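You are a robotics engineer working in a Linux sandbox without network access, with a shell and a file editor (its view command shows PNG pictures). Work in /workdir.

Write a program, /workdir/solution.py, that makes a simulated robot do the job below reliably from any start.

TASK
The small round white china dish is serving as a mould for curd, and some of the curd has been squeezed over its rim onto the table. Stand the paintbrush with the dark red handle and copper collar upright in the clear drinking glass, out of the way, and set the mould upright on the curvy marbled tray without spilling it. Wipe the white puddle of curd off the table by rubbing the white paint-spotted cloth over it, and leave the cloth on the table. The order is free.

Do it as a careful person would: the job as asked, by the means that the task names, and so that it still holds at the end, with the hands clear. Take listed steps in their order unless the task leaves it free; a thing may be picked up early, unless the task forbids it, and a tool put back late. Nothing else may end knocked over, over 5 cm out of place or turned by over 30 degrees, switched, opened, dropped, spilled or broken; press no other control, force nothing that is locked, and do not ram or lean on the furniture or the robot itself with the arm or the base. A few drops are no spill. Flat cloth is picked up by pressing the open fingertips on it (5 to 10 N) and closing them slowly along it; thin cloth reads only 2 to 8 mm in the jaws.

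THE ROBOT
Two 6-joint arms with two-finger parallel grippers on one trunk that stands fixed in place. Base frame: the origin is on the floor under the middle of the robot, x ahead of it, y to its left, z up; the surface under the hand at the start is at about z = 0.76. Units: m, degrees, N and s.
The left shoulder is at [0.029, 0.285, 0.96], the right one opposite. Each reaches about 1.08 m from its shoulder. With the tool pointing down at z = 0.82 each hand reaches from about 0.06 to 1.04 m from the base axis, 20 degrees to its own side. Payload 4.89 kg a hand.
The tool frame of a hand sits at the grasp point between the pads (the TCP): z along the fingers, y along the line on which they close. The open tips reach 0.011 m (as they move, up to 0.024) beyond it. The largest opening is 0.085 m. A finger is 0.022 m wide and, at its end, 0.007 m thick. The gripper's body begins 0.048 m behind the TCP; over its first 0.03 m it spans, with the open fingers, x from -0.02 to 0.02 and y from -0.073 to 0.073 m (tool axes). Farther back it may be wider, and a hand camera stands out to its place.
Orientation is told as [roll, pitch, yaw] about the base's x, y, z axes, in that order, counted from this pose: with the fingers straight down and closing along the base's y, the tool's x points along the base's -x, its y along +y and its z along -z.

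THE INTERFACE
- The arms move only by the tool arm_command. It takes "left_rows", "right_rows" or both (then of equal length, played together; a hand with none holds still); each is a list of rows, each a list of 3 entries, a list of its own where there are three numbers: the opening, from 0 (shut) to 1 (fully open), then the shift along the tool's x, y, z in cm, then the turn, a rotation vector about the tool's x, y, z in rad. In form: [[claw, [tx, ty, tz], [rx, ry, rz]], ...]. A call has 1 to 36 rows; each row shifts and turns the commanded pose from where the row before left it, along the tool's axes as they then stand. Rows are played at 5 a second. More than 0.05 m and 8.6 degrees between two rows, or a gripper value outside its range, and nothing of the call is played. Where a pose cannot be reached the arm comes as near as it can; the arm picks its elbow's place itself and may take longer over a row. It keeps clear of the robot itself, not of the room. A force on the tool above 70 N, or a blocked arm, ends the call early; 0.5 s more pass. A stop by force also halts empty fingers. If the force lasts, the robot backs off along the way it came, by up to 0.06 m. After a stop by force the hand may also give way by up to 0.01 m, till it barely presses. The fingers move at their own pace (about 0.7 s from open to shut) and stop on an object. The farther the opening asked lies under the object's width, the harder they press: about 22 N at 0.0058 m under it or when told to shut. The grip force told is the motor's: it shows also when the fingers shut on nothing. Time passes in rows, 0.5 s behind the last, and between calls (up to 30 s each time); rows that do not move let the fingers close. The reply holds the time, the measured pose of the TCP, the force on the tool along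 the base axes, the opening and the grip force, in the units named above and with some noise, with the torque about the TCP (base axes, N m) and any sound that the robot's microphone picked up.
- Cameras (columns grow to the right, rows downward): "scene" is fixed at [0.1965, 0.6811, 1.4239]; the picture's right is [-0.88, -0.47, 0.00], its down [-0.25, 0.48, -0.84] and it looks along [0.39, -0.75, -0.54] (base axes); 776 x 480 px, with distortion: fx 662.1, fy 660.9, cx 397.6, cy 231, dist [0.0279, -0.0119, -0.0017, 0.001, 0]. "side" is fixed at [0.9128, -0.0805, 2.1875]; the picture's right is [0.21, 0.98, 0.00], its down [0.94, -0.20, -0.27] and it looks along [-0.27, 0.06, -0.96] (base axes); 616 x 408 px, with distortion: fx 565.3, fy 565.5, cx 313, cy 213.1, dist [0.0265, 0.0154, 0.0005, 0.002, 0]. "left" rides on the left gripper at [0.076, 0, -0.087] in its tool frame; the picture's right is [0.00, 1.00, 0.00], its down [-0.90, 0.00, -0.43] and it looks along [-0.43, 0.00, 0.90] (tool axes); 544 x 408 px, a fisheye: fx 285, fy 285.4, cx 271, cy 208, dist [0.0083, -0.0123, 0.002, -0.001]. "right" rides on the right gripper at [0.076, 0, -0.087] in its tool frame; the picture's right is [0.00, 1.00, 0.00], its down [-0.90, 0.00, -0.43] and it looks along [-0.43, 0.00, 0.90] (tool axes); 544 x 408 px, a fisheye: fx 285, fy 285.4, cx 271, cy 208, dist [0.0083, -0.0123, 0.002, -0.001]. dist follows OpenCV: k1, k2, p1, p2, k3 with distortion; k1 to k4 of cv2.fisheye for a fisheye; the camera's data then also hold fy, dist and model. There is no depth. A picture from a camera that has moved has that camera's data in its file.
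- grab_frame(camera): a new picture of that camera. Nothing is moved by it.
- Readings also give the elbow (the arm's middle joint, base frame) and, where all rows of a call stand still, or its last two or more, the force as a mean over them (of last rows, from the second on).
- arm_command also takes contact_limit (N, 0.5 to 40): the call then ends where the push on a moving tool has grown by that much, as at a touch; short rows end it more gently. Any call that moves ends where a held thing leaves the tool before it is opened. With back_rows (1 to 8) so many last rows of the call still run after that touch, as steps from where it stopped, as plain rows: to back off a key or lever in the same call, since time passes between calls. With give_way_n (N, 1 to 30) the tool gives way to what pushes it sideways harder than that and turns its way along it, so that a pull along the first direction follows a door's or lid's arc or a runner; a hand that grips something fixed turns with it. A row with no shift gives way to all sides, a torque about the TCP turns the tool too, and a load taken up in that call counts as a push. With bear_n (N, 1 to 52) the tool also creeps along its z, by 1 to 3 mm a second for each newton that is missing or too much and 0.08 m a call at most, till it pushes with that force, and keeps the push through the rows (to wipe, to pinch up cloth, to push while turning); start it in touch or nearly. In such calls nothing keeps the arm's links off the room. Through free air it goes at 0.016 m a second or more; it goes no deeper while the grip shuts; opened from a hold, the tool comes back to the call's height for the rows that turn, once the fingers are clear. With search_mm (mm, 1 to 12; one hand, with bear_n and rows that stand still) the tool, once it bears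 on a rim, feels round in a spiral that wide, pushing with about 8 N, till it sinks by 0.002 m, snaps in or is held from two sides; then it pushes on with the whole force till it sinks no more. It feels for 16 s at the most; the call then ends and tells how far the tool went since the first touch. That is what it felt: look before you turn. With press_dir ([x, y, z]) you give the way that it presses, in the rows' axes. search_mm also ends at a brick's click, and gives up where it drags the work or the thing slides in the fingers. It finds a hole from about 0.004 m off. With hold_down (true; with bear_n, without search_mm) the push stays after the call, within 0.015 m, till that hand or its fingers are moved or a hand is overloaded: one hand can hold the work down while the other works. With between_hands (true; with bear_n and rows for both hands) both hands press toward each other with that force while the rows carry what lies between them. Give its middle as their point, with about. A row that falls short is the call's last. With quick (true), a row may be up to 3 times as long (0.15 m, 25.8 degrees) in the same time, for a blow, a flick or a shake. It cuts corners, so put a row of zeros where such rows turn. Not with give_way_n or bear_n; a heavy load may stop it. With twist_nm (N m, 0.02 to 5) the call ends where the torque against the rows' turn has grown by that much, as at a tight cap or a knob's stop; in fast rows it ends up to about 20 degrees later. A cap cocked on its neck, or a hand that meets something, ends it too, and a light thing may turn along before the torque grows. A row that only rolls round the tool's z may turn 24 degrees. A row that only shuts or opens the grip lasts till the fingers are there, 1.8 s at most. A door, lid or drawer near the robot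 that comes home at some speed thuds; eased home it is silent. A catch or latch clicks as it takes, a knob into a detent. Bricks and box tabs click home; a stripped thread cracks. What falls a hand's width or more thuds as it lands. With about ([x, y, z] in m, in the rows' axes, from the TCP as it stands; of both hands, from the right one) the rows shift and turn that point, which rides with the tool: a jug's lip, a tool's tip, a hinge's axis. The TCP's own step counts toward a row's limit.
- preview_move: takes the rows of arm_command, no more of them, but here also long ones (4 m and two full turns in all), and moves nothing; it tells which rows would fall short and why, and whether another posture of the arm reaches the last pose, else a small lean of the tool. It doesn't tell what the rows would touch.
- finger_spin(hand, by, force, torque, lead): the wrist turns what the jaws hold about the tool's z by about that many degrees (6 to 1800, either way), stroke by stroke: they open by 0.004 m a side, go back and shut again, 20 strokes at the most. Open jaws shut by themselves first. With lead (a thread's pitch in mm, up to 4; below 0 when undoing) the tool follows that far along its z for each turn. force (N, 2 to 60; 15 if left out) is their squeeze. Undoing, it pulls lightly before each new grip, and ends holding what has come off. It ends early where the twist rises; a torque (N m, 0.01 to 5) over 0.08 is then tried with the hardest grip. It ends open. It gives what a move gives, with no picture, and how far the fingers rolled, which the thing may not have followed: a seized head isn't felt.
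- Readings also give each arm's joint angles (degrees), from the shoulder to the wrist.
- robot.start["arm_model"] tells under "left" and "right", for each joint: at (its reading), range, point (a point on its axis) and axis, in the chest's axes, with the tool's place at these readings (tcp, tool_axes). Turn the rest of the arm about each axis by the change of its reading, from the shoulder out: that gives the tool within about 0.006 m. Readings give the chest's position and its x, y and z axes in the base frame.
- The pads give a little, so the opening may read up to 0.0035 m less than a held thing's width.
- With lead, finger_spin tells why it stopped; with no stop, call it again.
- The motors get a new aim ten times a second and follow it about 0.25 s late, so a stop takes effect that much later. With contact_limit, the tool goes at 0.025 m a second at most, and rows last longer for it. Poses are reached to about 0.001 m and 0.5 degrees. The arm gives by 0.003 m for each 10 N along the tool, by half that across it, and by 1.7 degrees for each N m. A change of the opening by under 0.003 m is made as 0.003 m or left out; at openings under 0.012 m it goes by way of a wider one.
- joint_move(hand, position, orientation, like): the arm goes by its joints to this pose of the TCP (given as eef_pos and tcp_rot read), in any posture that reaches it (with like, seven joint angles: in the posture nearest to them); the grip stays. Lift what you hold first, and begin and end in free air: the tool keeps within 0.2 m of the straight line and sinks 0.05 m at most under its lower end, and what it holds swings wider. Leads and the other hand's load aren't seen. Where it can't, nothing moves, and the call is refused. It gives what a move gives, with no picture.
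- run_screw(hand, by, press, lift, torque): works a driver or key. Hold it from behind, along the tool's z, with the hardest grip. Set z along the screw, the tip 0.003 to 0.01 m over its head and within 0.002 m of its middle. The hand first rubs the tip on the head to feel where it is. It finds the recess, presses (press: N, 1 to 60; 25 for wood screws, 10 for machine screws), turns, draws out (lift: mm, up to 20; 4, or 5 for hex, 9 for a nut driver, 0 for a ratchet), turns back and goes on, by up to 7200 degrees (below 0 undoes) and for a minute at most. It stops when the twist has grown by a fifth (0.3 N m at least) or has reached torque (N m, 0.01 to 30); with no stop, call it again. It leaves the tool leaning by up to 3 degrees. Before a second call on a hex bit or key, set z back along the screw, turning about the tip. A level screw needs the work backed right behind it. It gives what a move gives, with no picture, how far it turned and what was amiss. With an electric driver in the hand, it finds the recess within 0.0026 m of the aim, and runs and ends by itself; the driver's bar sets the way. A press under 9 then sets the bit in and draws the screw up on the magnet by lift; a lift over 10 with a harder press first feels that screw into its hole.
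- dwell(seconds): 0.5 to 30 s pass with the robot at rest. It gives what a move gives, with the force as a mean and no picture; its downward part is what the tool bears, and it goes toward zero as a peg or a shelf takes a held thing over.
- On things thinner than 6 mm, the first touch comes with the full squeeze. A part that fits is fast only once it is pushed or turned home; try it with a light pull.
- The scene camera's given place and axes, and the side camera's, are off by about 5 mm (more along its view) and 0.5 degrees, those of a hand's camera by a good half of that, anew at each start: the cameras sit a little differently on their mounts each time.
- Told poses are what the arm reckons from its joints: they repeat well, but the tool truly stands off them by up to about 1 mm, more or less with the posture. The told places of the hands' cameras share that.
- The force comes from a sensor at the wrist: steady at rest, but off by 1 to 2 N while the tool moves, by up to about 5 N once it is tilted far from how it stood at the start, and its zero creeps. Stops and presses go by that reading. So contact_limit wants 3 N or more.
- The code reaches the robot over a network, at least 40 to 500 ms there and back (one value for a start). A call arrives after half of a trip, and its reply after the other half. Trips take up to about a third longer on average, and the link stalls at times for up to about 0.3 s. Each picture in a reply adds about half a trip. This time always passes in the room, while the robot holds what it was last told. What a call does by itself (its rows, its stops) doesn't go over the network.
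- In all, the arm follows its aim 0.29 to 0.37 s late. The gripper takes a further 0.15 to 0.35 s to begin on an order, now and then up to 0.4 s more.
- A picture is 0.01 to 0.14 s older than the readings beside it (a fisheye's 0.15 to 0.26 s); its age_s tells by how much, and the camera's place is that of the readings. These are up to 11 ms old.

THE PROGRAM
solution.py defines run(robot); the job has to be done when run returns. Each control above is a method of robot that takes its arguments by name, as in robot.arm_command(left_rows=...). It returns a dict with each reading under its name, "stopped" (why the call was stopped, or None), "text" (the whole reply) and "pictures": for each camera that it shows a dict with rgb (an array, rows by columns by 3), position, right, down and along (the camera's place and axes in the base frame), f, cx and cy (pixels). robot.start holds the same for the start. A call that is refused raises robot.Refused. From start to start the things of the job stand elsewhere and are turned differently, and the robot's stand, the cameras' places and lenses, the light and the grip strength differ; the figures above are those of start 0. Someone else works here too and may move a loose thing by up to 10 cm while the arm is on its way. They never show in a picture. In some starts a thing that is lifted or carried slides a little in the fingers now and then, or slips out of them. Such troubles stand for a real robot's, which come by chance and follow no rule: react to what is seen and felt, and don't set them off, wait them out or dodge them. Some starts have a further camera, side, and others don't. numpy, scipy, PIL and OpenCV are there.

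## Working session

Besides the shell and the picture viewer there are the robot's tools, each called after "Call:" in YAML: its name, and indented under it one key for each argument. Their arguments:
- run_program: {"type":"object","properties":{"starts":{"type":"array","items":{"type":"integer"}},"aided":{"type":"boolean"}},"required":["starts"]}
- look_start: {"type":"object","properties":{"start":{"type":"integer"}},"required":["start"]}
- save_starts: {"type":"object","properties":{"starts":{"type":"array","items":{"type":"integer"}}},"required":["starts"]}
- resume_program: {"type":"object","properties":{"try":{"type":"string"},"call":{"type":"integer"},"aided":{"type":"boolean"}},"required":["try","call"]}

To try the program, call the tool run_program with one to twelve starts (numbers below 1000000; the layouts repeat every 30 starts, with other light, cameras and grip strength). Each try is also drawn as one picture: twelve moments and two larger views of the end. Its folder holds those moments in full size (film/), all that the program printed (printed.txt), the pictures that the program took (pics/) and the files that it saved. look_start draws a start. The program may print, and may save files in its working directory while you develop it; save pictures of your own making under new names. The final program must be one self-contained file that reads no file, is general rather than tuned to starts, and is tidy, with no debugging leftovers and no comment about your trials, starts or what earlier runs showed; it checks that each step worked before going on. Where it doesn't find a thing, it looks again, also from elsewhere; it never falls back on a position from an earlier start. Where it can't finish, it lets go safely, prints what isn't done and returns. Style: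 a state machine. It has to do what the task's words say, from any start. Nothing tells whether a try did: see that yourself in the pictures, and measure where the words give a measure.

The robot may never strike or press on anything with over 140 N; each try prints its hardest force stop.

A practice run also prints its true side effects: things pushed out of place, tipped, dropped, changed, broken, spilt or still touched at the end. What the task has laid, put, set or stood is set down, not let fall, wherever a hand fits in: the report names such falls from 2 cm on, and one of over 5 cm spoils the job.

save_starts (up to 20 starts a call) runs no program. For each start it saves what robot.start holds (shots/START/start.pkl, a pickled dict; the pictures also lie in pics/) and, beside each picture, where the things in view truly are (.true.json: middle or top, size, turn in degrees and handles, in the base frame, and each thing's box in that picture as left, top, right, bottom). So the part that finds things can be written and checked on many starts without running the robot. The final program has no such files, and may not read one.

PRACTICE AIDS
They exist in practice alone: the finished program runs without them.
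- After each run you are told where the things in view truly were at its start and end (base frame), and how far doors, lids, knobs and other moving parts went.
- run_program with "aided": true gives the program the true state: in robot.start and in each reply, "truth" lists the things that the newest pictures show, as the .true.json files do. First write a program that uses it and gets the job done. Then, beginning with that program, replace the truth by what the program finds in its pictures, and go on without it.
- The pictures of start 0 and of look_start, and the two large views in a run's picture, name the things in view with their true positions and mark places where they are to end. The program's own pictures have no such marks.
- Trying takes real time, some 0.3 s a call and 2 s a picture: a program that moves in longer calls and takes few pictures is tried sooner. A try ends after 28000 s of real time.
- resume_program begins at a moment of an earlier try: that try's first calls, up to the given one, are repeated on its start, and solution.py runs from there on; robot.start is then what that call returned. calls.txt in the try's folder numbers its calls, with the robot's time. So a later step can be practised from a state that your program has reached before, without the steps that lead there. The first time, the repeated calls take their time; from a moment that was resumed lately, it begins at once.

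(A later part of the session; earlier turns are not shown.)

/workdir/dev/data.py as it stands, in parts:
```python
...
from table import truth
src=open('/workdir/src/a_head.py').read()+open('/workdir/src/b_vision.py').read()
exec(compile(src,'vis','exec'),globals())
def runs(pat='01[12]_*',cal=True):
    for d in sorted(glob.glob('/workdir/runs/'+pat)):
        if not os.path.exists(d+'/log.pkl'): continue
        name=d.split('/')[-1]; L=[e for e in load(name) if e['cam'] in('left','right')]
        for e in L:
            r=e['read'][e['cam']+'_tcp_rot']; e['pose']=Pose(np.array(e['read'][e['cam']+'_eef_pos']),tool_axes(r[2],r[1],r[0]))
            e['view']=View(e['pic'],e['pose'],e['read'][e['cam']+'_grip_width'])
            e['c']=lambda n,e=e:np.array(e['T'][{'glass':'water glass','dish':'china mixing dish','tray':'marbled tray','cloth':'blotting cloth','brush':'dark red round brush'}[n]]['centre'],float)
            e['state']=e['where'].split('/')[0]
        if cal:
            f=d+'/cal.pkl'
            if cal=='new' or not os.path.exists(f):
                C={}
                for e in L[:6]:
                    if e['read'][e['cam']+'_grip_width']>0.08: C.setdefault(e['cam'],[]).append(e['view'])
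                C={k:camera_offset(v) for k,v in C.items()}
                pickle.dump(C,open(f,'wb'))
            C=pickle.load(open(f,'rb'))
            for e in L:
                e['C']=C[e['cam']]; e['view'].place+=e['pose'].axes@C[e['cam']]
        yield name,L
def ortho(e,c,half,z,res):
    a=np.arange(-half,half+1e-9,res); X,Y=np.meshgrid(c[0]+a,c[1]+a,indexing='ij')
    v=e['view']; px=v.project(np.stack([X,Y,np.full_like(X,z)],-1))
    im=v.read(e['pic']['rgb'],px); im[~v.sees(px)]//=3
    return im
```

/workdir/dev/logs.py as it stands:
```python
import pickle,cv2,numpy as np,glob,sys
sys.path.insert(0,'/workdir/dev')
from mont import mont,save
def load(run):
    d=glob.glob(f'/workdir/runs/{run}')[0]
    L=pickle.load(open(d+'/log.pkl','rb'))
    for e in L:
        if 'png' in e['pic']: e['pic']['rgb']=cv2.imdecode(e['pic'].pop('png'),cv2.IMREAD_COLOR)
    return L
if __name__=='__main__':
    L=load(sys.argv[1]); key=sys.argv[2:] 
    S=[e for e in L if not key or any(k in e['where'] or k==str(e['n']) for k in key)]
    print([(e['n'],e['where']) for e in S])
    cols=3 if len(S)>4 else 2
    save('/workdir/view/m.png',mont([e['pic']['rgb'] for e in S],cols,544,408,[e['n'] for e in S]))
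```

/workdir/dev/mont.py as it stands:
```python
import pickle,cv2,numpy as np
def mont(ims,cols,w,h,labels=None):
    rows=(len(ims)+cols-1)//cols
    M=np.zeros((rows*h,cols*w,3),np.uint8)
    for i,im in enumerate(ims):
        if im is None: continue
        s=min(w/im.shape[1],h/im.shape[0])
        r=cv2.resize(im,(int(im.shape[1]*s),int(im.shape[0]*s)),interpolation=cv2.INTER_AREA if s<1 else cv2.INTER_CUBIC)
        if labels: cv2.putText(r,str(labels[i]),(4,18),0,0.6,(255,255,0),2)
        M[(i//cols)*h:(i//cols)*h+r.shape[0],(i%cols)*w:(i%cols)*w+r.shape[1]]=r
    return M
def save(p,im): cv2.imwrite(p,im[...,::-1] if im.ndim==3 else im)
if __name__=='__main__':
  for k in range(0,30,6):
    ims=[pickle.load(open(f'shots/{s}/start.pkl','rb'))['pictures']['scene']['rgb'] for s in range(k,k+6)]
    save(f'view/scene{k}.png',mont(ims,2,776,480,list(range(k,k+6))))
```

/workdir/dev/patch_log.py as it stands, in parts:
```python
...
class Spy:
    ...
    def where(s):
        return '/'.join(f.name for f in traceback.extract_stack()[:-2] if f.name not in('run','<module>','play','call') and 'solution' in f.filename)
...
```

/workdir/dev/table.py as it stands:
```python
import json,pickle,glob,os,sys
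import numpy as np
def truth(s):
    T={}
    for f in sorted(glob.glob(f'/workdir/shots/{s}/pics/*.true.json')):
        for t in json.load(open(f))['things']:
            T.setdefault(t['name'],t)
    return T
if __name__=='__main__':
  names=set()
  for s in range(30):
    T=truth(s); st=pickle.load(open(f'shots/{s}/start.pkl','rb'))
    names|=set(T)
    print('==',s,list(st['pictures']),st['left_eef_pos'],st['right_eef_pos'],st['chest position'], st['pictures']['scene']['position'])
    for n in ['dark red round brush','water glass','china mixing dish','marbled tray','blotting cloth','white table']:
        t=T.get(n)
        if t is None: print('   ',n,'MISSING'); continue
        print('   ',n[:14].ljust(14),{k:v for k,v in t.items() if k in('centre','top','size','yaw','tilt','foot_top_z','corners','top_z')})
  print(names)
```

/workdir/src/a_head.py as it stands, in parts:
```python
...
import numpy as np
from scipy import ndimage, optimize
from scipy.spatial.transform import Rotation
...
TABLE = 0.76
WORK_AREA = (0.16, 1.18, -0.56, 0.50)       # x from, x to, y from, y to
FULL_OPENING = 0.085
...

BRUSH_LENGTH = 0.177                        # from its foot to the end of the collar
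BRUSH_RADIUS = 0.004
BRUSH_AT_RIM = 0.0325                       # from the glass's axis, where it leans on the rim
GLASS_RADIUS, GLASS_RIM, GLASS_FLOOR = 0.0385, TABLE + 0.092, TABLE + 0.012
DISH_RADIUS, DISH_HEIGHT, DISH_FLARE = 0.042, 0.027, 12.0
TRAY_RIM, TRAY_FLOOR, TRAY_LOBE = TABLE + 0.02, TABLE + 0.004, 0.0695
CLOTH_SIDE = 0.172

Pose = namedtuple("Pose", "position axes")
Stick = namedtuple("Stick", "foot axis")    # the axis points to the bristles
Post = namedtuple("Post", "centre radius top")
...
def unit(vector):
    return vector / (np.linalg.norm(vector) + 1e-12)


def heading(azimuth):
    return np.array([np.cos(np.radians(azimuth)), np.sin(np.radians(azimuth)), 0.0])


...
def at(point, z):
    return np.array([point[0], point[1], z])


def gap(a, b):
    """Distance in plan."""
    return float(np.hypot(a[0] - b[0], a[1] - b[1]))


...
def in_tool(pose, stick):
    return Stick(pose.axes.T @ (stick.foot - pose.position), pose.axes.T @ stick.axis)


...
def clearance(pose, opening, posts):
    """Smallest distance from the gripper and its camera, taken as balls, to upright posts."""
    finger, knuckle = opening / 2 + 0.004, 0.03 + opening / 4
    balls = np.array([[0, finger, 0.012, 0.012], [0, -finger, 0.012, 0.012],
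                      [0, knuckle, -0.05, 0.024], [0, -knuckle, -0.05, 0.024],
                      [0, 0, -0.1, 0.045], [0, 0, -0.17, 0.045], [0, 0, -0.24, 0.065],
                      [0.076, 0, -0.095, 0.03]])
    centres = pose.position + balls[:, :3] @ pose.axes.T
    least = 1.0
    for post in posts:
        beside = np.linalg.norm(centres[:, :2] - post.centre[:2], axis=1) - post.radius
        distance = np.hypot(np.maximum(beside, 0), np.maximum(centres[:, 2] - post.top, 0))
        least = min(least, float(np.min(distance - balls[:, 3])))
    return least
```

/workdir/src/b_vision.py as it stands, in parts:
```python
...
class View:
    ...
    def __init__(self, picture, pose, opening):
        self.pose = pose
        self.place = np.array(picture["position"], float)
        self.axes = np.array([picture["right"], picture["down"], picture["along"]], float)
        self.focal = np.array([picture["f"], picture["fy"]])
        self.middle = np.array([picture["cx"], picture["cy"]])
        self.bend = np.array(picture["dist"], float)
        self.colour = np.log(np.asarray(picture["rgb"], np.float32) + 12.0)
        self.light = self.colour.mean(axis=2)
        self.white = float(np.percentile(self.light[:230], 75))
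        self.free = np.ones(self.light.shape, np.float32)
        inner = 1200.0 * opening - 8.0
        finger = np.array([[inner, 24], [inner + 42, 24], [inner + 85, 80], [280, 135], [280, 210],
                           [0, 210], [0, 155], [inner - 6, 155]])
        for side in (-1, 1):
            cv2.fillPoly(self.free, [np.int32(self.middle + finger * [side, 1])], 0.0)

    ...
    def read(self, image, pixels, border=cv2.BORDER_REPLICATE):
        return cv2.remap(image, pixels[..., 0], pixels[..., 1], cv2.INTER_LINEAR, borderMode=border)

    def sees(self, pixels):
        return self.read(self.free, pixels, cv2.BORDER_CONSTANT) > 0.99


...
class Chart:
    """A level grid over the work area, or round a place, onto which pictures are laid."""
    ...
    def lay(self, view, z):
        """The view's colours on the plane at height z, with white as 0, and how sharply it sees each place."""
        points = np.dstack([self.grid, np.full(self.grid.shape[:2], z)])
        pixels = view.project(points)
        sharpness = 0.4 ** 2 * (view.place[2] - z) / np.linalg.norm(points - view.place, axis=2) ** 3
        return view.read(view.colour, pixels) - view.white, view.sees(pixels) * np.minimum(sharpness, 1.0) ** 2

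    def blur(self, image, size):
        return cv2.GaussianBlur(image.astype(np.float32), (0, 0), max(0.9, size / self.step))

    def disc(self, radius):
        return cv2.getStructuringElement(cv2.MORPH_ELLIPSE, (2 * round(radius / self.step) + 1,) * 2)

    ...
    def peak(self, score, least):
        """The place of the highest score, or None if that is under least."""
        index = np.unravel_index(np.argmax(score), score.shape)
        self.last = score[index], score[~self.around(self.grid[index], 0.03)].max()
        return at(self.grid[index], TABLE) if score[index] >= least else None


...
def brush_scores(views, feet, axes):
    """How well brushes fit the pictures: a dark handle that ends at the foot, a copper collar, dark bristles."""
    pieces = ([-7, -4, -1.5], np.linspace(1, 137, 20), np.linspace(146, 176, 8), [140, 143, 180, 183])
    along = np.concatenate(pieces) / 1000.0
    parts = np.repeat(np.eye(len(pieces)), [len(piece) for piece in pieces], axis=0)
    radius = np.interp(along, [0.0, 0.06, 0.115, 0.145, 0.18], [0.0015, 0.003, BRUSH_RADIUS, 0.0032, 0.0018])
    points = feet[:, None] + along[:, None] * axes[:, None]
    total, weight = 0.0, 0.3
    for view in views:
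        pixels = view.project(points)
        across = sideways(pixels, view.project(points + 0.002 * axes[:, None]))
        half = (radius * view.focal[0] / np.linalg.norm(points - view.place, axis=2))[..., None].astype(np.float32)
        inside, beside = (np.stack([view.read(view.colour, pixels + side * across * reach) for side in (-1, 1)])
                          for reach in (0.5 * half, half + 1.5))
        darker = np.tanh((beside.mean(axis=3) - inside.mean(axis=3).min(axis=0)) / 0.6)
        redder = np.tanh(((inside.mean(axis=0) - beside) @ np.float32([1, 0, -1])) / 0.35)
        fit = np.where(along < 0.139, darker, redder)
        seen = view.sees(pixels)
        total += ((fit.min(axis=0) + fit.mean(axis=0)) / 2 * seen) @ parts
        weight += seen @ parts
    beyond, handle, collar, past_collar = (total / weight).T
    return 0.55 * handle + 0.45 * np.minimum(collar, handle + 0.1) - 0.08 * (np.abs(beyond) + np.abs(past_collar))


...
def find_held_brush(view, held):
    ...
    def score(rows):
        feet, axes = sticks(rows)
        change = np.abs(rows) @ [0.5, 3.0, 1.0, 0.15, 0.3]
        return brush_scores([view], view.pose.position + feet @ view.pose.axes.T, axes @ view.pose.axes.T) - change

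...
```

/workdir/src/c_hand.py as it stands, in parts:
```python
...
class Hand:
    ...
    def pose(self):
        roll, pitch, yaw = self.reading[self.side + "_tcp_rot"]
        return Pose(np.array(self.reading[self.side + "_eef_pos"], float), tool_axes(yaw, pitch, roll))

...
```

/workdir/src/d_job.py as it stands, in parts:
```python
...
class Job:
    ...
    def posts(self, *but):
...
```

```bash
cd /workdir; python3 - <<'E'
s=open('src/b_vision.py').read()
s=s.replace("inner = 1200.0 * opening - 8.0","inner = max(1200.0 * opening - 8.0, 5.0)").replace("[0, 210], [0, 155], [inner - 6, 155]])","[0, 210], [0, 155], [0.9 * inner, 155]])")
s=s.replace('''        seen = view.sees(pixels)
        total +=''','''        flank = across * (half + 1.5) * np.float32(along < 0.139)[:, None]
        seen = view.sees(pixels + flank) & view.sees(pixels - flank)
        total +=''')
s=s.replace("[0.5, 3.0, 1.0, 0.15, 0.3]","[0.5, 5.0, 1.0, 0.4, 0.3]")
s+='''

def against_table(chart, view):
    """The view's colours at table height, less those of the bare table nearby."""
    colour, seen = chart.lay(view, TABLE + 0.002)
    coarse = cv2.resize(colour, None, fx=chart.step / 0.008, fy=chart.step / 0.008, interpolation=cv2.INTER_AREA)
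    table = ndimage.median_filter(coarse, size=(27, 27, 1))
    return colour - cv2.resize(table, colour.shape[1::-1]), seen


def find_cloth(views, near=None):
    """The middle of the cluster of violet, green and pink spots on a pale ground."""
    chart = Chart(near, 0.2, 0.0015)
    total, weight = 0.0, 0.0
    for view in views:
        colour, seen = chart.lay(view, TABLE + 0.004)
        light = chart.blur(colour.mean(axis=2), 0.001)
        pale = cv2.erode(np.uint8((light > -0.6) & (seen > 0)), chart.disc(0.012))
        red, green, blue = np.moveaxis(chart.blur(colour, 0.0015) - chart.blur(colour, 0.012), 2, 0)
        tints = np.dstack([blue - np.maximum(red, green), green - np.maximum(red, blue), red - np.maximum(green, blue)])
        spots = np.clip(tints / 0.02 - 1.0, 0.0, 1.0) * pale[..., None]
        total, weight = total + spots * seen[..., None], weight + seen * (light < 5.57 - view.white)
    spots = chart.blur(total, 0.025) / np.maximum(chart.blur(weight, 0.025), 0.1)[..., None]
    return chart.peak(np.cbrt(spots.prod(axis=2)), 0.0), chart.last


def find_puddle(views, avoid, near=None):
    """Points of a smooth patch that is lighter and creamier than the table round it."""
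    chart = Chart(near, 0.2, 0.0015)
    total, weight = 0.0, 1e-3
    for view in views:
        colour, seen = against_table(chart, view)
        seen = seen * (chart.lay(view, TABLE)[0].mean(axis=2) < 5.57 - view.white)
        total, weight = total + colour * seen[..., None], weight + seen
    colour = chart.blur(total / weight[..., None], 0.002)
    light = colour.mean(axis=2)
    cream = np.minimum(colour[..., 0] - colour[..., 2], 0.06) + 0.4 * np.minimum(light, 0.08)
    patches = cv2.morphologyEx(np.uint8((cream > 0.03) & (light > 0.0)), cv2.MORPH_OPEN, chart.disc(0.005))
    labels, count = ndimage.label(patches)
    found = []
    for label in range(1, count + 1):
        patch = labels == label
        points = chart.grid[patch]
        if 0.001 < patch.sum() * chart.step ** 2 < 0.014 and all(gap(points.mean(axis=0), p) > 0.06 for p in avoid):
            wider = [cv2.dilate(np.uint8(patch), chart.disc(radius)) > 0 for radius in (0.01, 0.03)]
            ring = wider[1] & ~wider[0]
            found.append((round(float(cream[patch].mean() - 2 * np.abs(light[ring]).mean() - 2*light[patch].std()),3), round(patch.sum() * chart.step ** 2*1e4), points.mean(axis=0).round(3)))
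    return sorted(found,key=lambda f:-f[0])
'''
open('src/b_vision.py','w').write(s)
E
cat > dev/t_cloth.py <<'E'
import sys,time; sys.path.insert(0,'dev')
from data import *
def f(r,c): return '%+3.0f %+3.0f %.1f/%.1f'%(*np.clip((r[0]-c)[:2]*1000,-99,99),*np.multiply(r[1],1000))
for name,L in runs():
    V=[e['view'] for e in L[:4]]; c=L[3]['c']; p=np.array(L[0]['T']['white table']['top'])[:2]+[-0.33,-0.366]
    o=name[-2:]+' C '+f(find_cloth(V),c('cloth'))
    E=[e for e in L if e['state']=='pinch_cloth']; W=[e for e in L if e['state']=='wipe']
    o+=' | '+' '.join(f(find_cloth([e['view']],e['c']('cloth')),e['c']('cloth')) for e in E[1:3]+W[:1])
    g=lambda F:' '.join('%s %d %s'%(a,b,np.round((q-p)*1000).astype(int)) for a,b,q in F[:2])
    o+=' P '+g(find_puddle(V,[c('dish'),c('cloth')]))
    if E: o+=' | '+g(find_puddle([E[0]['view']],[E[0]['c']('cloth')],p))
    print(o)
E
python3 dev/t_cloth.py; python3 dev/t_brush.py | sed -E 's/^(..).*(H \[[^H]*H \[[^S]*).*/\1 \2/' | paste - -
```

```text
31 C +17  +6 60.9/44.9 | +12 +10 47.4/39.5 +13 +16 52.3/43.1 P 0.023 43 [-14 -17] -0.391 19 [432 107] | 0.018 42 [-14 -15]
34 C +12  +8 41.0/32.4 | +12 +12 46.4/38.6 +15 +15 51.9/42.1 +12  +1 45.3/38.1 P 0.021 41 [-13 -16] -0.116 14 [ 176 -450] | 0.017 42 [-14 -15]
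30 C +20  +7 41.3/31.0 |  -3 +15 49.1/41.9 -15  +6 41.9/36.0 -12  -8 12.7/8.0 P 0.012 43 [-12 -17] -0.095 11 [ 451 -506] | 0.015 42 [-13 -16]
32 C +19  +8 40.3/31.1 | +10 +12 51.7/43.4 +12 +16 56.2/46.4  +3  -9 22.4/19.8 P 0.009 44 [-14 -15] -0.09 28 [ 478 -106] | -0.005 43 [-13 -15]
33 C +17 +11 44.8/38.5 | +13 +10 49.9/41.9 +15 +13 53.6/43.9 +28  +9 45.4/35.4 P 0.012 42 [-13 -16] -0.28 12 [707  24] | -0.006 43 [-12 -16]
35 C +14 +11 42.6/35.3 | +12 +10 48.6/41.6 +15 +15 53.6/44.1 +40  +3 11.3/7.3 P 0.009 42 [-12 -17] -0.17 15 [112 169] | 0.001 42 [-12 -16]
36 C +17  +9 39.9/30.1 |  +9 +10 51.6/43.1 +12 +15 57.9/48.8 +37  -8 23.7/19.2 P 0.008 42 [-14 -15] -0.189 13 [   5 -442] | -0.014 43 [-13 -15]
37 C +28  +5 94.4/73.5 | +10 +12 43.2/37.6 +19  +6 58.7/45.5 +30  +7 36.0/21.3 P -0.0 42 [-13 -15] -0.04 24 [489 -62] | 0.011 40 [-15 -13]
38 C +80 +99 42.0/41.0 | +24 +10 74.4/58.0 +39 +12 102.0/83.8 +42  +1 20.4/17.5 P 0.023 42 [-14 -16] -0.3 39 [227 200] | 0.017 38 [-17 -14]
39 C  +4 +13 35.2/33.1 | +15  +9 48.1/40.3 +33 +10 123.7/102.7  +6 +19 28.8/25.4 P 0.006 41 [-13 -15] -0.103 15 [258 -62] | 0.004 42 [-13 -15]
40 C +14  +9 42.2/34.5 | +19  +7 111.4/92.6 +12 +16 51.0/41.4 +16  -0 45.2/32.3 P 0.019 42 [-13 -18] -0.109 14 [ 105 -186] | 0.009 41 [-14 -15]
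41 C +15  +6 42.6/35.2 | +10 +10 49.1/41.1 +21 +15 54.3/45.1 +24  +4 31.1/24.0 P 0.025 41 [-12 -19] -0.114 14 [ 100 -179] | 0.022 42 [-13 -17]
42 C +11 -12 66.7/52.0 |  P 0.022 41 [-13 -16] -0.125 52 [704  -5]
43 C +84 +99 45.3/45.0 | +27 +10 88.3/69.0 +15 +15 50.6/41.8 +27  -9 38.3/26.9 P 0.018 42 [-13 -17] -0.07 36 [ 488 -127] | 
31 H [0 0 -3]? 0.84 H [5 -2 -2]? 0.84 	34 H [1 0 -1]? 0.86 H [2 0 0]? 0.78 
30 H [0 0 -2]? 0.86 H [1 -2 1]? 0.82 	32 H [-1 2 -2]? 0.53 H [1 -1 7]? 0.47 
33 H [0 -1 0]? 0.87 H [0 0 0]? 0.81 	35 H [0 1 -1]? 0.85 H [2 -1 2]? 0.83 
36 H [-1 4 2]? 0.82 H [0 0 4]? 0.67 	37 H [0 -2 -2]? 0.79 H [-1 1 1]? 0.75 
38 H [0 0 -5]? 0.85 H [3 -1 3]? 0.80 	39 H [0 1 -2]? 0.84 H [2 -1 0]? 0.82 
40 H [0 0 -3]? 0.87 H [2 -1 0]? 0.84 	41 H [0 0 0]? 0.85 H [2 -2 4]? 0.78 
42 H [0 0 -3]? 0.87 H [3 -2 0]? 0.80 	43 H [0 0 1]? 0.87 H [1 0 1]? 0.83 
```

```bash
cd /workdir; cat > src/b_vision.py <<'E'
# ---------------------------------------------------------------- seeing

class View:
    """A picture of a hand's fisheye camera, as logarithms of its colours, with the gripper masked out."""

    def __init__(self, picture, pose, opening, offset):
        self.pose = pose
        self.place = np.array(picture["position"], float) + pose.axes @ offset
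        self.axes = np.array([picture["right"], picture["down"], picture["along"]], float)
        self.focal = np.array([picture["f"], picture["fy"]])
        self.middle = np.array([picture["cx"], picture["cy"]])
        self.bend = np.append(np.array(picture["dist"], float)[::-1], 1.0)
        rgb = np.asarray(picture["rgb"], np.float32)
        self.colour = np.log(rgb + 12.0)
        self.light = self.colour.mean(axis=2)
        self.unclipped = np.float32(cv2.blur(rgb, (3, 3)).max(axis=2) < 252)
        self.white = float(np.percentile(self.light[:230], 75))
        self.free = np.ones(self.light.shape, np.float32)
        inner = max(1200.0 * opening - 8.0, 5.0)
        finger = np.array([[inner, -54], [inner + 42, -54], [inner + 85, 2], [300, 60], [300, 150],
                           [0, 150], [0, 77], [0.9 * inner, 77]])
        for side in (-1, 1):
            cv2.fillPoly(self.free, [np.int32(self.project(pose.position[None]) + finger * [side, 1])], 0.0)

    def project(self, points):
        local = (points - self.place) @ self.axes.T
        aside = np.hypot(local[..., 0], local[..., 1]) + 1e-9
        angle = np.arctan2(aside, local[..., 2])
        radius = angle * np.polyval(self.bend, angle ** 2)
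        pixels = local[..., :2] * (radius / aside)[..., None] * self.focal + self.middle
        return np.where(angle[..., None] < 1.02, pixels, -99.0).astype(np.float32)

    def sees(self, pixels):
        return read(self.free, pixels, cv2.BORDER_CONSTANT) > 0.99


class Chart:
    """A level grid over the work area, or round a place, onto which pictures are laid."""

    def __init__(self, near=None, half=0.16, step=0.00075):
        if near is None:
            (x0, x1, y0, y1), step = WORK_AREA, max(step, 0.0015)
        else:
            x0, x1, y0, y1 = near[0] - half, near[0] + half, near[1] - half, near[1] + half
        self.step = step
        self.grid = np.dstack(np.meshgrid(np.arange(x0, x1, step), np.arange(y0, y1, step), indexing="ij"))

    def lay(self, view, z, unclipped=False):
        """The view's colours on the plane at height z, with white as 0, and how sharply it sees each place."""
        points = np.dstack([self.grid, np.full(self.grid.shape[:2], z)])
        pixels = view.project(points)
        sharpness = 0.4 ** 2 * (view.place[2] - z) / np.linalg.norm(points - view.place, axis=2) ** 3
        seen = view.sees(pixels) * np.minimum(sharpness, 1.0) ** 2
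        return read(view.colour, pixels) - view.white, seen * read(view.unclipped, pixels) if unclipped else seen

    def blur(self, image, size):
        return cv2.GaussianBlur(image.astype(np.float32), (0, 0), max(0.9, size / self.step))

    def median(self, image, size):
        coarse = cv2.resize(image, None, fx=15 * self.step / size, fy=15 * self.step / size, interpolation=cv2.INTER_AREA)
        coarse = ndimage.median_filter(coarse, size=(15, 15, 1)[:image.ndim])
        return cv2.resize(coarse, image.shape[1::-1])

    def disc(self, radius):
        return cv2.getStructuringElement(cv2.MORPH_ELLIPSE, (2 * round(radius / self.step) + 1,) * 2)

    def widen(self, mask, radius):
        return ndimage.distance_transform_edt(~mask) * self.step <= radius if mask.any() else mask

    def around(self, point, radius):
        return np.linalg.norm(self.grid - point[:2], axis=2) < radius

    def peak(self, score, least):
        """The place of the highest score, or None if that is under least."""
        index = np.unravel_index(np.argmax(score), score.shape)
        return at(self.grid[index], TABLE) if score[index] >= least else None


def read(image, pixels, border=cv2.BORDER_REPLICATE):
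    return cv2.remap(image, pixels[..., 0], pixels[..., 1], cv2.INTER_LINEAR, borderMode=border)


def spread(image, kernel):
    kernel = (kernel / np.abs(kernel).sum()).astype(np.float32)
    return cv2.filter2D(image.astype(np.float32), -1, kernel, borderType=cv2.BORDER_CONSTANT)


def patches_of(mask):
    labels, count = ndimage.label(mask)
    return (labels == label for label in range(1, count + 1))


def sideways(pixels, ahead):
    """Unit vectors in the picture, square to the way from pixels to ahead."""
    way = (ahead - pixels)[..., ::-1] * np.float32([1, -1])
    return way / (np.linalg.norm(way, axis=-1, keepdims=True) + 1e-6)


def search(score, start, scatter, count=600, rounds=9):
    """Maximise score(rows of parameters) by ever narrower sampling; gives the best row and its score."""
    random = np.random.default_rng(0)
    best, scatter = np.atleast_2d(start).astype(float), np.array(scatter, float)
    for _ in range(rounds):
        rows = best[random.integers(len(best), size=count)] + random.normal(size=(count, len(scatter))) * scatter
        rows = np.vstack([best, rows])
        scores = score(rows)
        best, scatter = rows[np.argsort(-scores)[:10]], scatter * 0.62
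    return best[0], float(scores.max())


def camera_offset(views):
    """How far a camera sits off its told place, in tool axes, judged by the tips of the open fingers."""
    corners = np.array([[11, 7, 2], [11, 7, 9], [11, 0, 9], [-11, 0, 9], [-11, 0, -9]]) / 1000.0
    corners[:, 1] += FULL_OPENING / 2
    outline = corners[:-1] + np.linspace(0.1, 0.9, 7)[:, None, None] * np.diff(corners, axis=0)

    def score(offsets):
        total = 0.0
        for view, side in product(views, (-1, 1)):
            points = (outline * [1, side, 1] - offsets[:, None, None]) @ view.pose.axes.T + view.pose.position
            pixels = view.project(points).reshape(len(offsets), -1, 2)
            pixels, out = pixels[:, :-4], sideways(pixels[:, :-4], pixels[:, 4:]) * np.float32(-1.2 * side)
            total += np.tanh(read(view.light, pixels + out) - read(view.light, pixels - out)).mean(axis=1)
        return total

    return search(score, np.zeros(3), [0.003] * 3, count=1500)[0]


# -- round things

def edges(chart, light):
    """Sharp edges as complex numbers: a strength from 0 to 1, at twice the angle of their normal."""
    along_x, along_y = np.gradient(chart.blur(light, 0.0007) - chart.blur(light, 0.003), chart.step)
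    slope = along_x + 1j * along_y
    return slope ** 2 / (np.abs(slope) ** 2 + 15.0 ** 2)


def dark_lines(chart, light):
    """Thin dark lines, in the same form as edges."""
    depth = cv2.morphologyEx(chart.blur(light, 0.0005), cv2.MORPH_BLACKHAT, chart.disc(0.004))
    along_x, along_y = np.gradient(chart.blur(light, 0.0012))
    (xx, xy), yy = np.gradient(along_x), np.gradient(along_y, axis=1)
    bend = xx - yy + 2j * xy
    return bend / (np.abs(bend) + 1e-4) * depth ** 2 / (depth ** 2 + 0.12 ** 2) * (xx + yy > 0)


def ring_scores(views, chart, z, radius, feature, shades, width=0.001):
    """How well a level ring fits at each place, where what it encloses lies between two shades."""
    span = np.arange(-round(radius / chart.step) - 8, round(radius / chart.step) + 9) * chart.step
    offset = span[:, None] + 1j * span[None, :]
    ring, core = np.exp(-0.5 * ((np.abs(offset) - radius) / width) ** 2), np.abs(offset) < 0.65 * radius
    normal = np.exp(2j * np.angle(offset))
    total, weight = 0.0, 0.0
    for view in views:
        colour, seen = chart.lay(view, z)
        light = colour.mean(axis=2)
        field = feature(chart, light) * seen
        fit = (spread(field.real, ring * normal.real) + spread(field.imag, ring * normal.imag)) * 2 / np.pi
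        shade = spread(light * seen, core) / (spread(seen, core) + 1e-3)
        fit *= np.clip(1.0 + 5.0 * np.minimum(shade - shades[0], shades[1] - shade), 0.0, 1.0)
        if len(views) > 1:
            fit = cv2.dilate(fit, chart.disc(0.003)) + 0.1 * fit
        total, weight = total + fit, weight + spread(seen, ring)
    return total / np.maximum(weight, 0.7)


def find_glass(views, near=None):
    chart = Chart(near)
    return chart.peak(ring_scores(views, chart, GLASS_RIM, GLASS_RADIUS, dark_lines, (-0.7, 1.0)), 0.36)


def find_dish(views, near=None, floor=TABLE):
    chart = Chart(near)
    return chart.peak(ring_scores(views, chart, floor + DISH_HEIGHT, DISH_RADIUS, edges, (-0.2, 1.0)), 0.48)


def find_tray(views, near=None):
    """The middle of the tray's large lobe."""
    chart = Chart(near, 0.19, 0.001)
    return chart.peak(ring_scores(views, chart, TRAY_RIM, TRAY_LOBE, edges, (-1.0, -0.1), 0.0018), 0.34)


def find_ornament(views, tray):
    """A reddish thing that stands on the tray, or None."""
    chart = Chart(tray, 0.17, 0.003)
    laid = [chart.lay(view, TRAY_RIM + 0.025) for view in views]
    red = sum(np.clip(colour[..., 0] - colour[..., 1], 0.0, 0.3) * seen for colour, seen in laid)
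    red = chart.blur(red, 0.015) / np.maximum(chart.blur(sum(seen for _, seen in laid), 0.015), 0.1)
    place = chart.peak(red * chart.around(tray, 0.11), 0.12)
    return None if place is None else Post(place, 0.034, TRAY_RIM + 0.04)


def find_clutter(views):
    """Posts wherever all pictures show something dark at the height of the glass's rim."""
    chart = Chart(step=0.005)
    laid = [chart.lay(view, GLASS_RIM) for view in views]
    dark = sum((colour.mean(axis=2) < -0.4) & (seen > 0.02) for colour, seen in laid)
    seeing = sum(seen > 0.02 for _, seen in laid)
    solid = ndimage.binary_erosion((dark == seeing) & (seeing > 1))
    return [Post(place, 0.03, GLASS_RIM + 0.08) for place in chart.grid[::4, ::4][solid[::4, ::4]]]


# -- the brush

def brush_scores(views, feet, axes):
    """How well brushes fit the pictures: a dark handle that ends at the foot, a copper collar, dark bristles."""
    pieces = ([-7, -4, -1.5], np.linspace(1, 137, 20), np.linspace(146, 176, 8), [140, 143, 180, 183])
    along = np.concatenate(pieces) / 1000.0
    parts = np.repeat(np.eye(len(pieces)), [len(piece) for piece in pieces], axis=0)
    radius = np.interp(along, [0.0, 0.06, 0.115, 0.145, 0.18], [0.0015, 0.003, 0.004, 0.0032, 0.0018])
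    by_shade = along < 0.139
    points = feet[:, None] + along[:, None] * axes[:, None]
    total, weight = 0.0, 0.3
    for view in views:
        pixels = view.project(points)
        across = sideways(pixels, view.project(points + 0.002 * axes[:, None]))
        half = (radius * view.focal[0] / np.linalg.norm(points - view.place, axis=2))[..., None].astype(np.float32)
        inside, beside = (np.stack([read(view.colour, pixels + side * across * reach) for side in (-1, 1)])
                          for reach in (0.5 * half, half + 1.5))
        darker = np.tanh((beside.mean(axis=3) - inside.mean(axis=3).min(axis=0)) / 0.6)
        redder = np.tanh(((inside.mean(axis=0) - beside) @ np.float32([1, 0, -1])) / 0.35)
        fit = np.where(by_shade, darker, redder)
        flank = across * (half + 1.5) * np.float32(by_shade)[:, None]
        seen = view.sees(pixels + flank) & view.sees(pixels - flank)
        total += ((fit.min(axis=0) + fit.mean(axis=0)) / 2 * seen) @ parts
        weight += seen @ parts
    beyond, handle, collar, past_collar = (total / weight).T
    return 0.55 * handle + 0.45 * np.minimum(collar, handle + 0.1) - 0.08 * (np.abs(beyond) + np.abs(past_collar))


def best_stick(views, sticks, oddness, starts, scatter, least):
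    """The best of the brushes that sticks(rows) describes, searched from each start; None if it fits badly."""
    fits = [search(lambda rows: brush_scores(views, *sticks(rows)) - oddness(rows), start, scatter) for start in starts]
    row, fit = max(fits, key=lambda fit: fit[1], default=(None, 0.0))
    return Stick(*(part[0] for part in sticks(row[None]))) if fit >= least else None


def copper_spots(views, chart, z):
    """Small places that are redder than what lies round them."""
    spots = []
    for view in views:
        colour, seen = chart.lay(view, z)
        red = chart.blur(colour[..., 0] - colour[..., 2], 0.002)
        red = cv2.morphologyEx(red, cv2.MORPH_TOPHAT, chart.disc(0.008)) * (seen > 0.1)
        peaks = (red == cv2.dilate(red, chart.disc(0.008))) & (red > 0.12)
        spots += list(chart.grid[peaks][np.argsort(-red[peaks])[:25]])
    return spots


def find_lying_brush(views, near=None):
    """Rows hold the place of the collar's middle, and the azimuth and slope of the brush."""
    def sticks(rows):
        azimuths, slopes = np.radians(rows[:, 3:].T)
        axes = np.column_stack([np.cos(azimuths) * np.cos(slopes), np.sin(azimuths) * np.cos(slopes), np.sin(slopes)])
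        return rows[:, :3] - 0.16 * axes, axes

    def oddness(rows):
        low = np.minimum(sticks(rows)[0][:, 2], rows[:, 2])
        return 20.0 * np.abs(low - np.clip(low, TABLE + 0.002, TRAY_RIM + 0.003)) + 0.002 * np.abs(rows[:, 4])

    chart = Chart(near, 0.25, 0.0015)
    guesses = []
    for z in (TABLE + 0.003, TRAY_RIM + 0.002):
        for x, y in copper_spots(views, chart, z):
            rows = np.array([[x, y, z, azimuth, 0.0] for azimuth in np.arange(0.0, 360.0, 1.5)])
            scores = brush_scores(views, *sticks(rows))
            guesses.append((scores.max(), rows[np.argmax(scores)]))
    starts = [row for _, row in sorted(guesses, key=lambda guess: -guess[0])[:6]]
    return best_stick(views, sticks, oddness, starts, [0.004, 0.004, 0.004, 1.5, 1.5], 0.52)


def find_held_brush(view, held):
    """The brush in tool axes. Rows hold how far it has slid, shifted and turned between the pads."""
    across = np.array([0.0, 1.0, 0.0])
    axis = unit(held.axis * [1, 0, 1])
    normal, length = np.cross(axis, across), -held.foot @ axis
    grip = (held.foot + axis * length) * [1, 0, 1]

    def sticks(rows):
        axes = axis + np.outer(rows[:, 3], normal) + np.outer(rows[:, 4], across)
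        axes /= np.linalg.norm(axes, axis=1, keepdims=True)
        feet = grip + np.outer(rows[:, 1], normal) + np.outer(rows[:, 2], across) - axes * (length + rows[:, :1])
        return view.pose.position + feet @ view.pose.axes.T, axes @ view.pose.axes.T

    starts = [[slide, 0.0, 0.0, turn, 0.0] for slide, turn in product((-0.015, 0.0, 0.015), (-0.2, 0.0, 0.2))]
    brush = best_stick([view], sticks, lambda rows: np.abs(rows) @ [0.5, 5.0, 1.0, 0.25, 0.3], starts,
                       [0.005, 0.001, 0.001, 0.06, 0.015], 0.35)
    return brush and in_tool(view.pose, brush)


def find_standing_brush(views, glass):
    """Rows hold where the brush meets the glass's floor and where it passes the rim, from the glass's axis."""
    def sticks(rows):
        feet = np.column_stack([glass[:2] + rows[:, :2], np.full(len(rows), GLASS_FLOOR + 0.001)])
        axes = np.column_stack([rows[:, 2:] - rows[:, :2], np.full(len(rows), GLASS_RIM - GLASS_FLOOR)])
        return feet, axes / np.linalg.norm(axes, axis=1, keepdims=True)

    def oddness(rows):
        outside = np.maximum(np.hypot(rows[:, 0], rows[:, 1]) - BRUSH_AT_RIM, 0.0)
        return 30.0 * (outside + np.maximum(np.abs(np.hypot(rows[:, 2], rows[:, 3]) - BRUSH_AT_RIM) - 0.003, 0.0))

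    feet = [foot for foot in product(np.arange(-0.03, 0.031, 0.005), repeat=2) if np.hypot(*foot) < BRUSH_AT_RIM]
    rows = np.array([[*foot, *heading(azimuth)[:2] * BRUSH_AT_RIM] for foot in feet for azimuth in range(0, 360, 4)])
    likeliest = rows[np.argsort(-brush_scores(views, *sticks(rows)))[:30]]
    return best_stick(views, sticks, oddness, [likeliest], [0.003] * 4, 0.38)


# -- the cloth and the curd

def find_cloth(views, near=None):
    """The middle of a cluster of small violet, green and pink spots on a pale ground."""
    chart = Chart(near, 0.2, 0.0015)
    total, weight = 0.0, 0.0
    for view in views:
        colour, seen = chart.lay(view, TABLE + 0.004, unclipped=True)
        pale = ~chart.widen((chart.blur(colour.mean(axis=2), 0.001) < -0.6) & (seen > 0), 0.008)
        colour = chart.blur(colour, 0.0015)
        red, green, blue = np.moveaxis(colour - chart.blur(colour, 0.012), 2, 0)
        tints = np.dstack([blue - np.maximum(red, green), green - np.maximum(red, blue), red - np.maximum(green, blue)])
        tints = cv2.morphologyEx(np.maximum(tints, 0.0), cv2.MORPH_TOPHAT, chart.disc(0.007))
        total, weight = total + np.clip(tints / 0.02 - 1.0, 0.0, 1.0) * (seen * pale)[..., None], weight + seen
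    spots = chart.blur(total, 0.025) / np.maximum(chart.blur(weight, 0.025), 0.2)[..., None]
    return chart.peak(np.cbrt(spots.prod(axis=2)), 0.006)


def find_puddle(views, near=None, dish=None):
    """Points of a smooth patch that is lighter and creamier than the bare table round it."""
    chart = Chart(near, 0.2, 0.0015)
    total, weight = 0.0, 1e-3
    for view in views:
        colour, seen = chart.lay(view, TABLE + 0.002, unclipped=True)
        total, weight = total + (colour - chart.median(colour, 0.22)) * seen[..., None], weight + seen
    colour = chart.blur(total / weight[..., None], 0.002)
    light = colour.mean(axis=2)
    cream = np.minimum(colour[..., 0] - colour[..., 2], 0.06) + 0.4 * np.minimum(light, 0.08)
    best, best_fit = None, -0.035
    for patch in patches_of(ndimage.binary_opening((cream > 0.03) & (light > 0.0), chart.disc(0.005))):
        points = chart.grid[patch]
        if 0.0015 < len(points) * chart.step ** 2 < 0.014 and (dish is None or gap(points.mean(axis=0), dish) > 0.05):
            border = chart.widen(patch, 0.03) & ~chart.widen(patch, 0.01)
            fit = cream[patch].mean() - 2.0 * (np.abs(light[border]).mean() + light[patch].std())
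            if fit > best_fit:
                best, best_fit = points, fit
    return best


def find_smears(view, middle, cloth):
    """Points of the curd that is left round the wiped place; None if the picture cannot tell."""
    chart = Chart(middle, 0.17)
    colour, seen = chart.lay(view, TABLE + 0.001, unclipped=True)
    if np.mean(seen[chart.around(middle, 0.08)] > 0.3) < 0.8:
        return None
    colour = chart.blur(colour, 0.0008)
    light, blue = colour.mean(axis=2), colour[..., 2] - colour[..., 1]
    foreign = (light < -0.6) | (blue - np.median(blue) > 0.08) | (seen == 0)
    foreign = ndimage.binary_opening(foreign, chart.disc(0.001))
    bare = ~chart.widen(foreign, 0.015) & chart.around(middle, 0.15) & ~chart.around(cloth, 0.125)
    relief = np.abs(light - chart.median(light, 0.03))
    marks = bare & (relief > max(0.03, 7.0 * np.median(relief)))
    smears = [chart.grid[patch & marks] for patch in patches_of(chart.widen(marks, 0.003))]
    return np.vstack([np.empty((0, 2))] + [smear for smear in smears if len(smear) * chart.step ** 2 > SMALL_DROP])

E
python3 - <<'E'
s=open('src/a_head.py').read()
s=s.replace("BRUSH_LENGTH = 0.177                        # from its foot to the end of the collar\nBRUSH_RADIUS = 0.004\n","")
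s=s.replace("CLOTH_SIDE = 0.172\n","SMALL_DROP = 12e-6                          # its area; anything larger is wiped again\n")
s=s.replace("from scipy import ndimage, optimize","from scipy import ndimage")
a=s.index("    least = 1.0\n")
s=s[:a]+'''    return room_between(centres, balls[:, 3], posts)


def room_between(centres, radii, posts):
    """Smallest distance from balls to upright posts."""
    if not posts:
        return 1.0
    table = np.array([[post.centre[0], post.centre[1], post.radius, post.top] for post in posts])
    beside = np.linalg.norm(centres[:, None, :2] - table[:, :2], axis=2) - table[:, 2]
    distance = np.hypot(np.maximum(beside, 0.0), np.maximum(centres[:, 2:] - table[:, 3], 0.0))
    return float(np.min(distance.T - radii))


'''
open('src/a_head.py','w').write(s)
s=open('dev/data.py').read()
s=s.replace("e['view']=View(e['pic'],e['pose'],e['read'][e['cam']+'_grip_width'])","e['view']=View(e['pic'],e['pose'],e['read'][e['cam']+'_grip_width'],np.zeros(3))")
s=s.replace("e['view'].place+=e['pose'].axes@C[e['cam']]","e['view']=View(e['pic'],e['pose'],e['read'][e['cam']+'_grip_width'],C[e['cam']])").replace("v.read(e['pic']","read(e['pic']")
s+='''
LAST={}
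_peak=Chart.peak
def peak(self,score,least):
    i=np.unravel_index(np.argmax(score),score.shape); LAST['s']=(score[i],score[~self.around(self.grid[i],0.07)].max()); return _peak(self,score,least)
Chart.peak=peak
_search=search
def search(*a,**k):
    r=_search(*a,**k); LAST.setdefault('f',[]).append(r[1]); return r
def fit(): return max(LAST.pop('f',[0]))
def err(r,c,k=1): return ('None' if r is None else '%+d%+d'%tuple(np.clip((r-c)[:2]*1000,-99,99)))+' %.2f/%.2f'%tuple(np.multiply(LAST['s'],k))
'''
open('dev/data.py','w').write(s)
E
cat > dev/t_cloth.py <<'E'
import sys,time; sys.path.insert(0,'dev')
from data import *
ims=[]
for name,L in runs():
    V=[e['view'] for e in L[:4]]; c=L[3]['c']; p=np.array(L[0]['T']['white table']['top'])+[-0.343,-0.382,0]
    o=name[-2:]+' C '+err(find_cloth(V),c('cloth'),10)
    E=[e for e in L if e['state']=='pinch_cloth']; W=[e for e in L if e['state']=='wipe']
    o+=' | '+' '.join(err(find_cloth([e['view']],e['c']('cloth')),e['c']('cloth'),10) for e in E[1:3]+W[:1])
    g=lambda P:'None' if P is None else '%d'%(len(P)*0.0225)
    o+=' P '+g(find_puddle(V,None,c('dish')))
    if E: o+=' '+g(find_puddle([E[0]['view']],p))
    if W: S=find_smears(W[1]['view'],p,W[1]['c']('cloth')); o+=' S %s %s'%(S if S is None else int(len(S)*0.5625),g(find_puddle([W[1]['view']],p)))
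    r=find_ornament(V,c('tray')-[0.046,0,0]); o+=' O '+err(r and r.centre,c('tray')+[0.039,-0.008,0])
    fit(); b=find_standing_brush(V,c('glass')); o+=' neg %.2f'%fit()
    print(o)
    im=np.full((260,260,3),255,np.uint8); px=lambda q:(int((q[1]+0.56)*245),int((q[0]-0.16)*245))
    for q in find_clutter(V): cv2.circle(im,px(q.centre),2,(0,0,0),-1)
    for k in ('glass','dish','tray'): cv2.circle(im,px(c(k)),10,(255,0,0),1)
    cv2.circle(im,px(p+[0.458,-0.263,0]),10,(0,0,255),1); ims.append(im)
save('view/m.png',mont(ims[:10],5,260,260))
E
python3 dev/t_cloth.py
```

```text
31 C +18+1 0.94/0.22 | +11+10 0.46/0.14 +13+16 0.51/0.16 P 42 42 O -11-5 0.23/0.08 neg 0.14
34 C +15+12 0.52/0.23 | +14+8 0.84/0.41 +13+14 0.51/0.16 +10+1 0.46/0.13 P 40 42 S 334 None O -14-3 0.24/0.09 neg 0.08
30 C +15+7 0.44/0.23 | -3+13 0.47/0.18 +1+17 0.51/0.20 -10+1 0.22/0.01 P 42 41 S 294 None O -8-5 0.20/0.04 neg 0.08
32 C -8+15 0.48/0.26 | +10+11 0.50/0.16 +10+14 0.56/0.17 +11-3 0.31/0.08 P 44 42 S 341 None O -11-3 0.20/0.04 neg 0.07
33 C +14+9 0.49/0.25 | +11+10 0.48/0.15 +10+14 0.54/0.16 +26+8 0.45/0.15 P 42 42 S 44 None O -8-3 0.20/0.05 neg 0.11
35 C +13+9 0.43/0.25 | +10+10 0.47/0.15 +22+13 0.58/0.23 +35+1 0.20/0.09 P 42 42 S 166 None O -11-3 0.24/0.08 neg 0.11
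36 C +0+12 0.47/0.22 | +8+10 0.50/0.15 +11+16 0.58/0.17 +34-6 0.32/0.10 P 42 42 S 308 16 O -11-6 0.21/0.05 neg 0.12
37 C +20+3 1.36/0.38 | +5+10 0.45/0.16 +23-6 0.83/0.32 +26+10 0.40/0.11 P 42 None S 616 20 O -14-2 0.20/0.04 neg 0.08
38 C +74+99 0.45/0.41 | +16+11 0.98/0.12 +11+11 0.60/0.11 +32-1 0.37/0.14 P 42 39 S 191 None O -14-3 0.20/0.04 neg 0.11
39 C +5+12 0.37/0.34 | +16+7 0.47/0.17 +34+5 1.58/0.38 +14+13 0.37/0.12 P 40 42 S 19 23 O -11-2 0.21/0.05 neg 0.07
40 C +15+7 0.42/0.23 | +19+7 1.64/0.54 +16+13 0.54/0.18 +14+1 0.45/0.17 P 42 37 S 84 None O -11-6 0.23/0.08 neg 0.09
41 C +15+4 0.43/0.24 | +10+8 0.47/0.15 +22+19 0.57/0.21 +16+4 0.37/0.09 P 41 41 S 469 None O -11-6 0.20/0.04 neg 0.13
42 C +18-2 1.20/0.36 |  P 40 O -11-3 0.24/0.09 neg 0.06
43 C +81+99 0.34/0.24 | +19+10 0.38/0.08 +11+16 0.51/0.15 +23-9 0.43/0.14 P 42 None S None None O -14-3 0.20/0.04 neg 0.11
```

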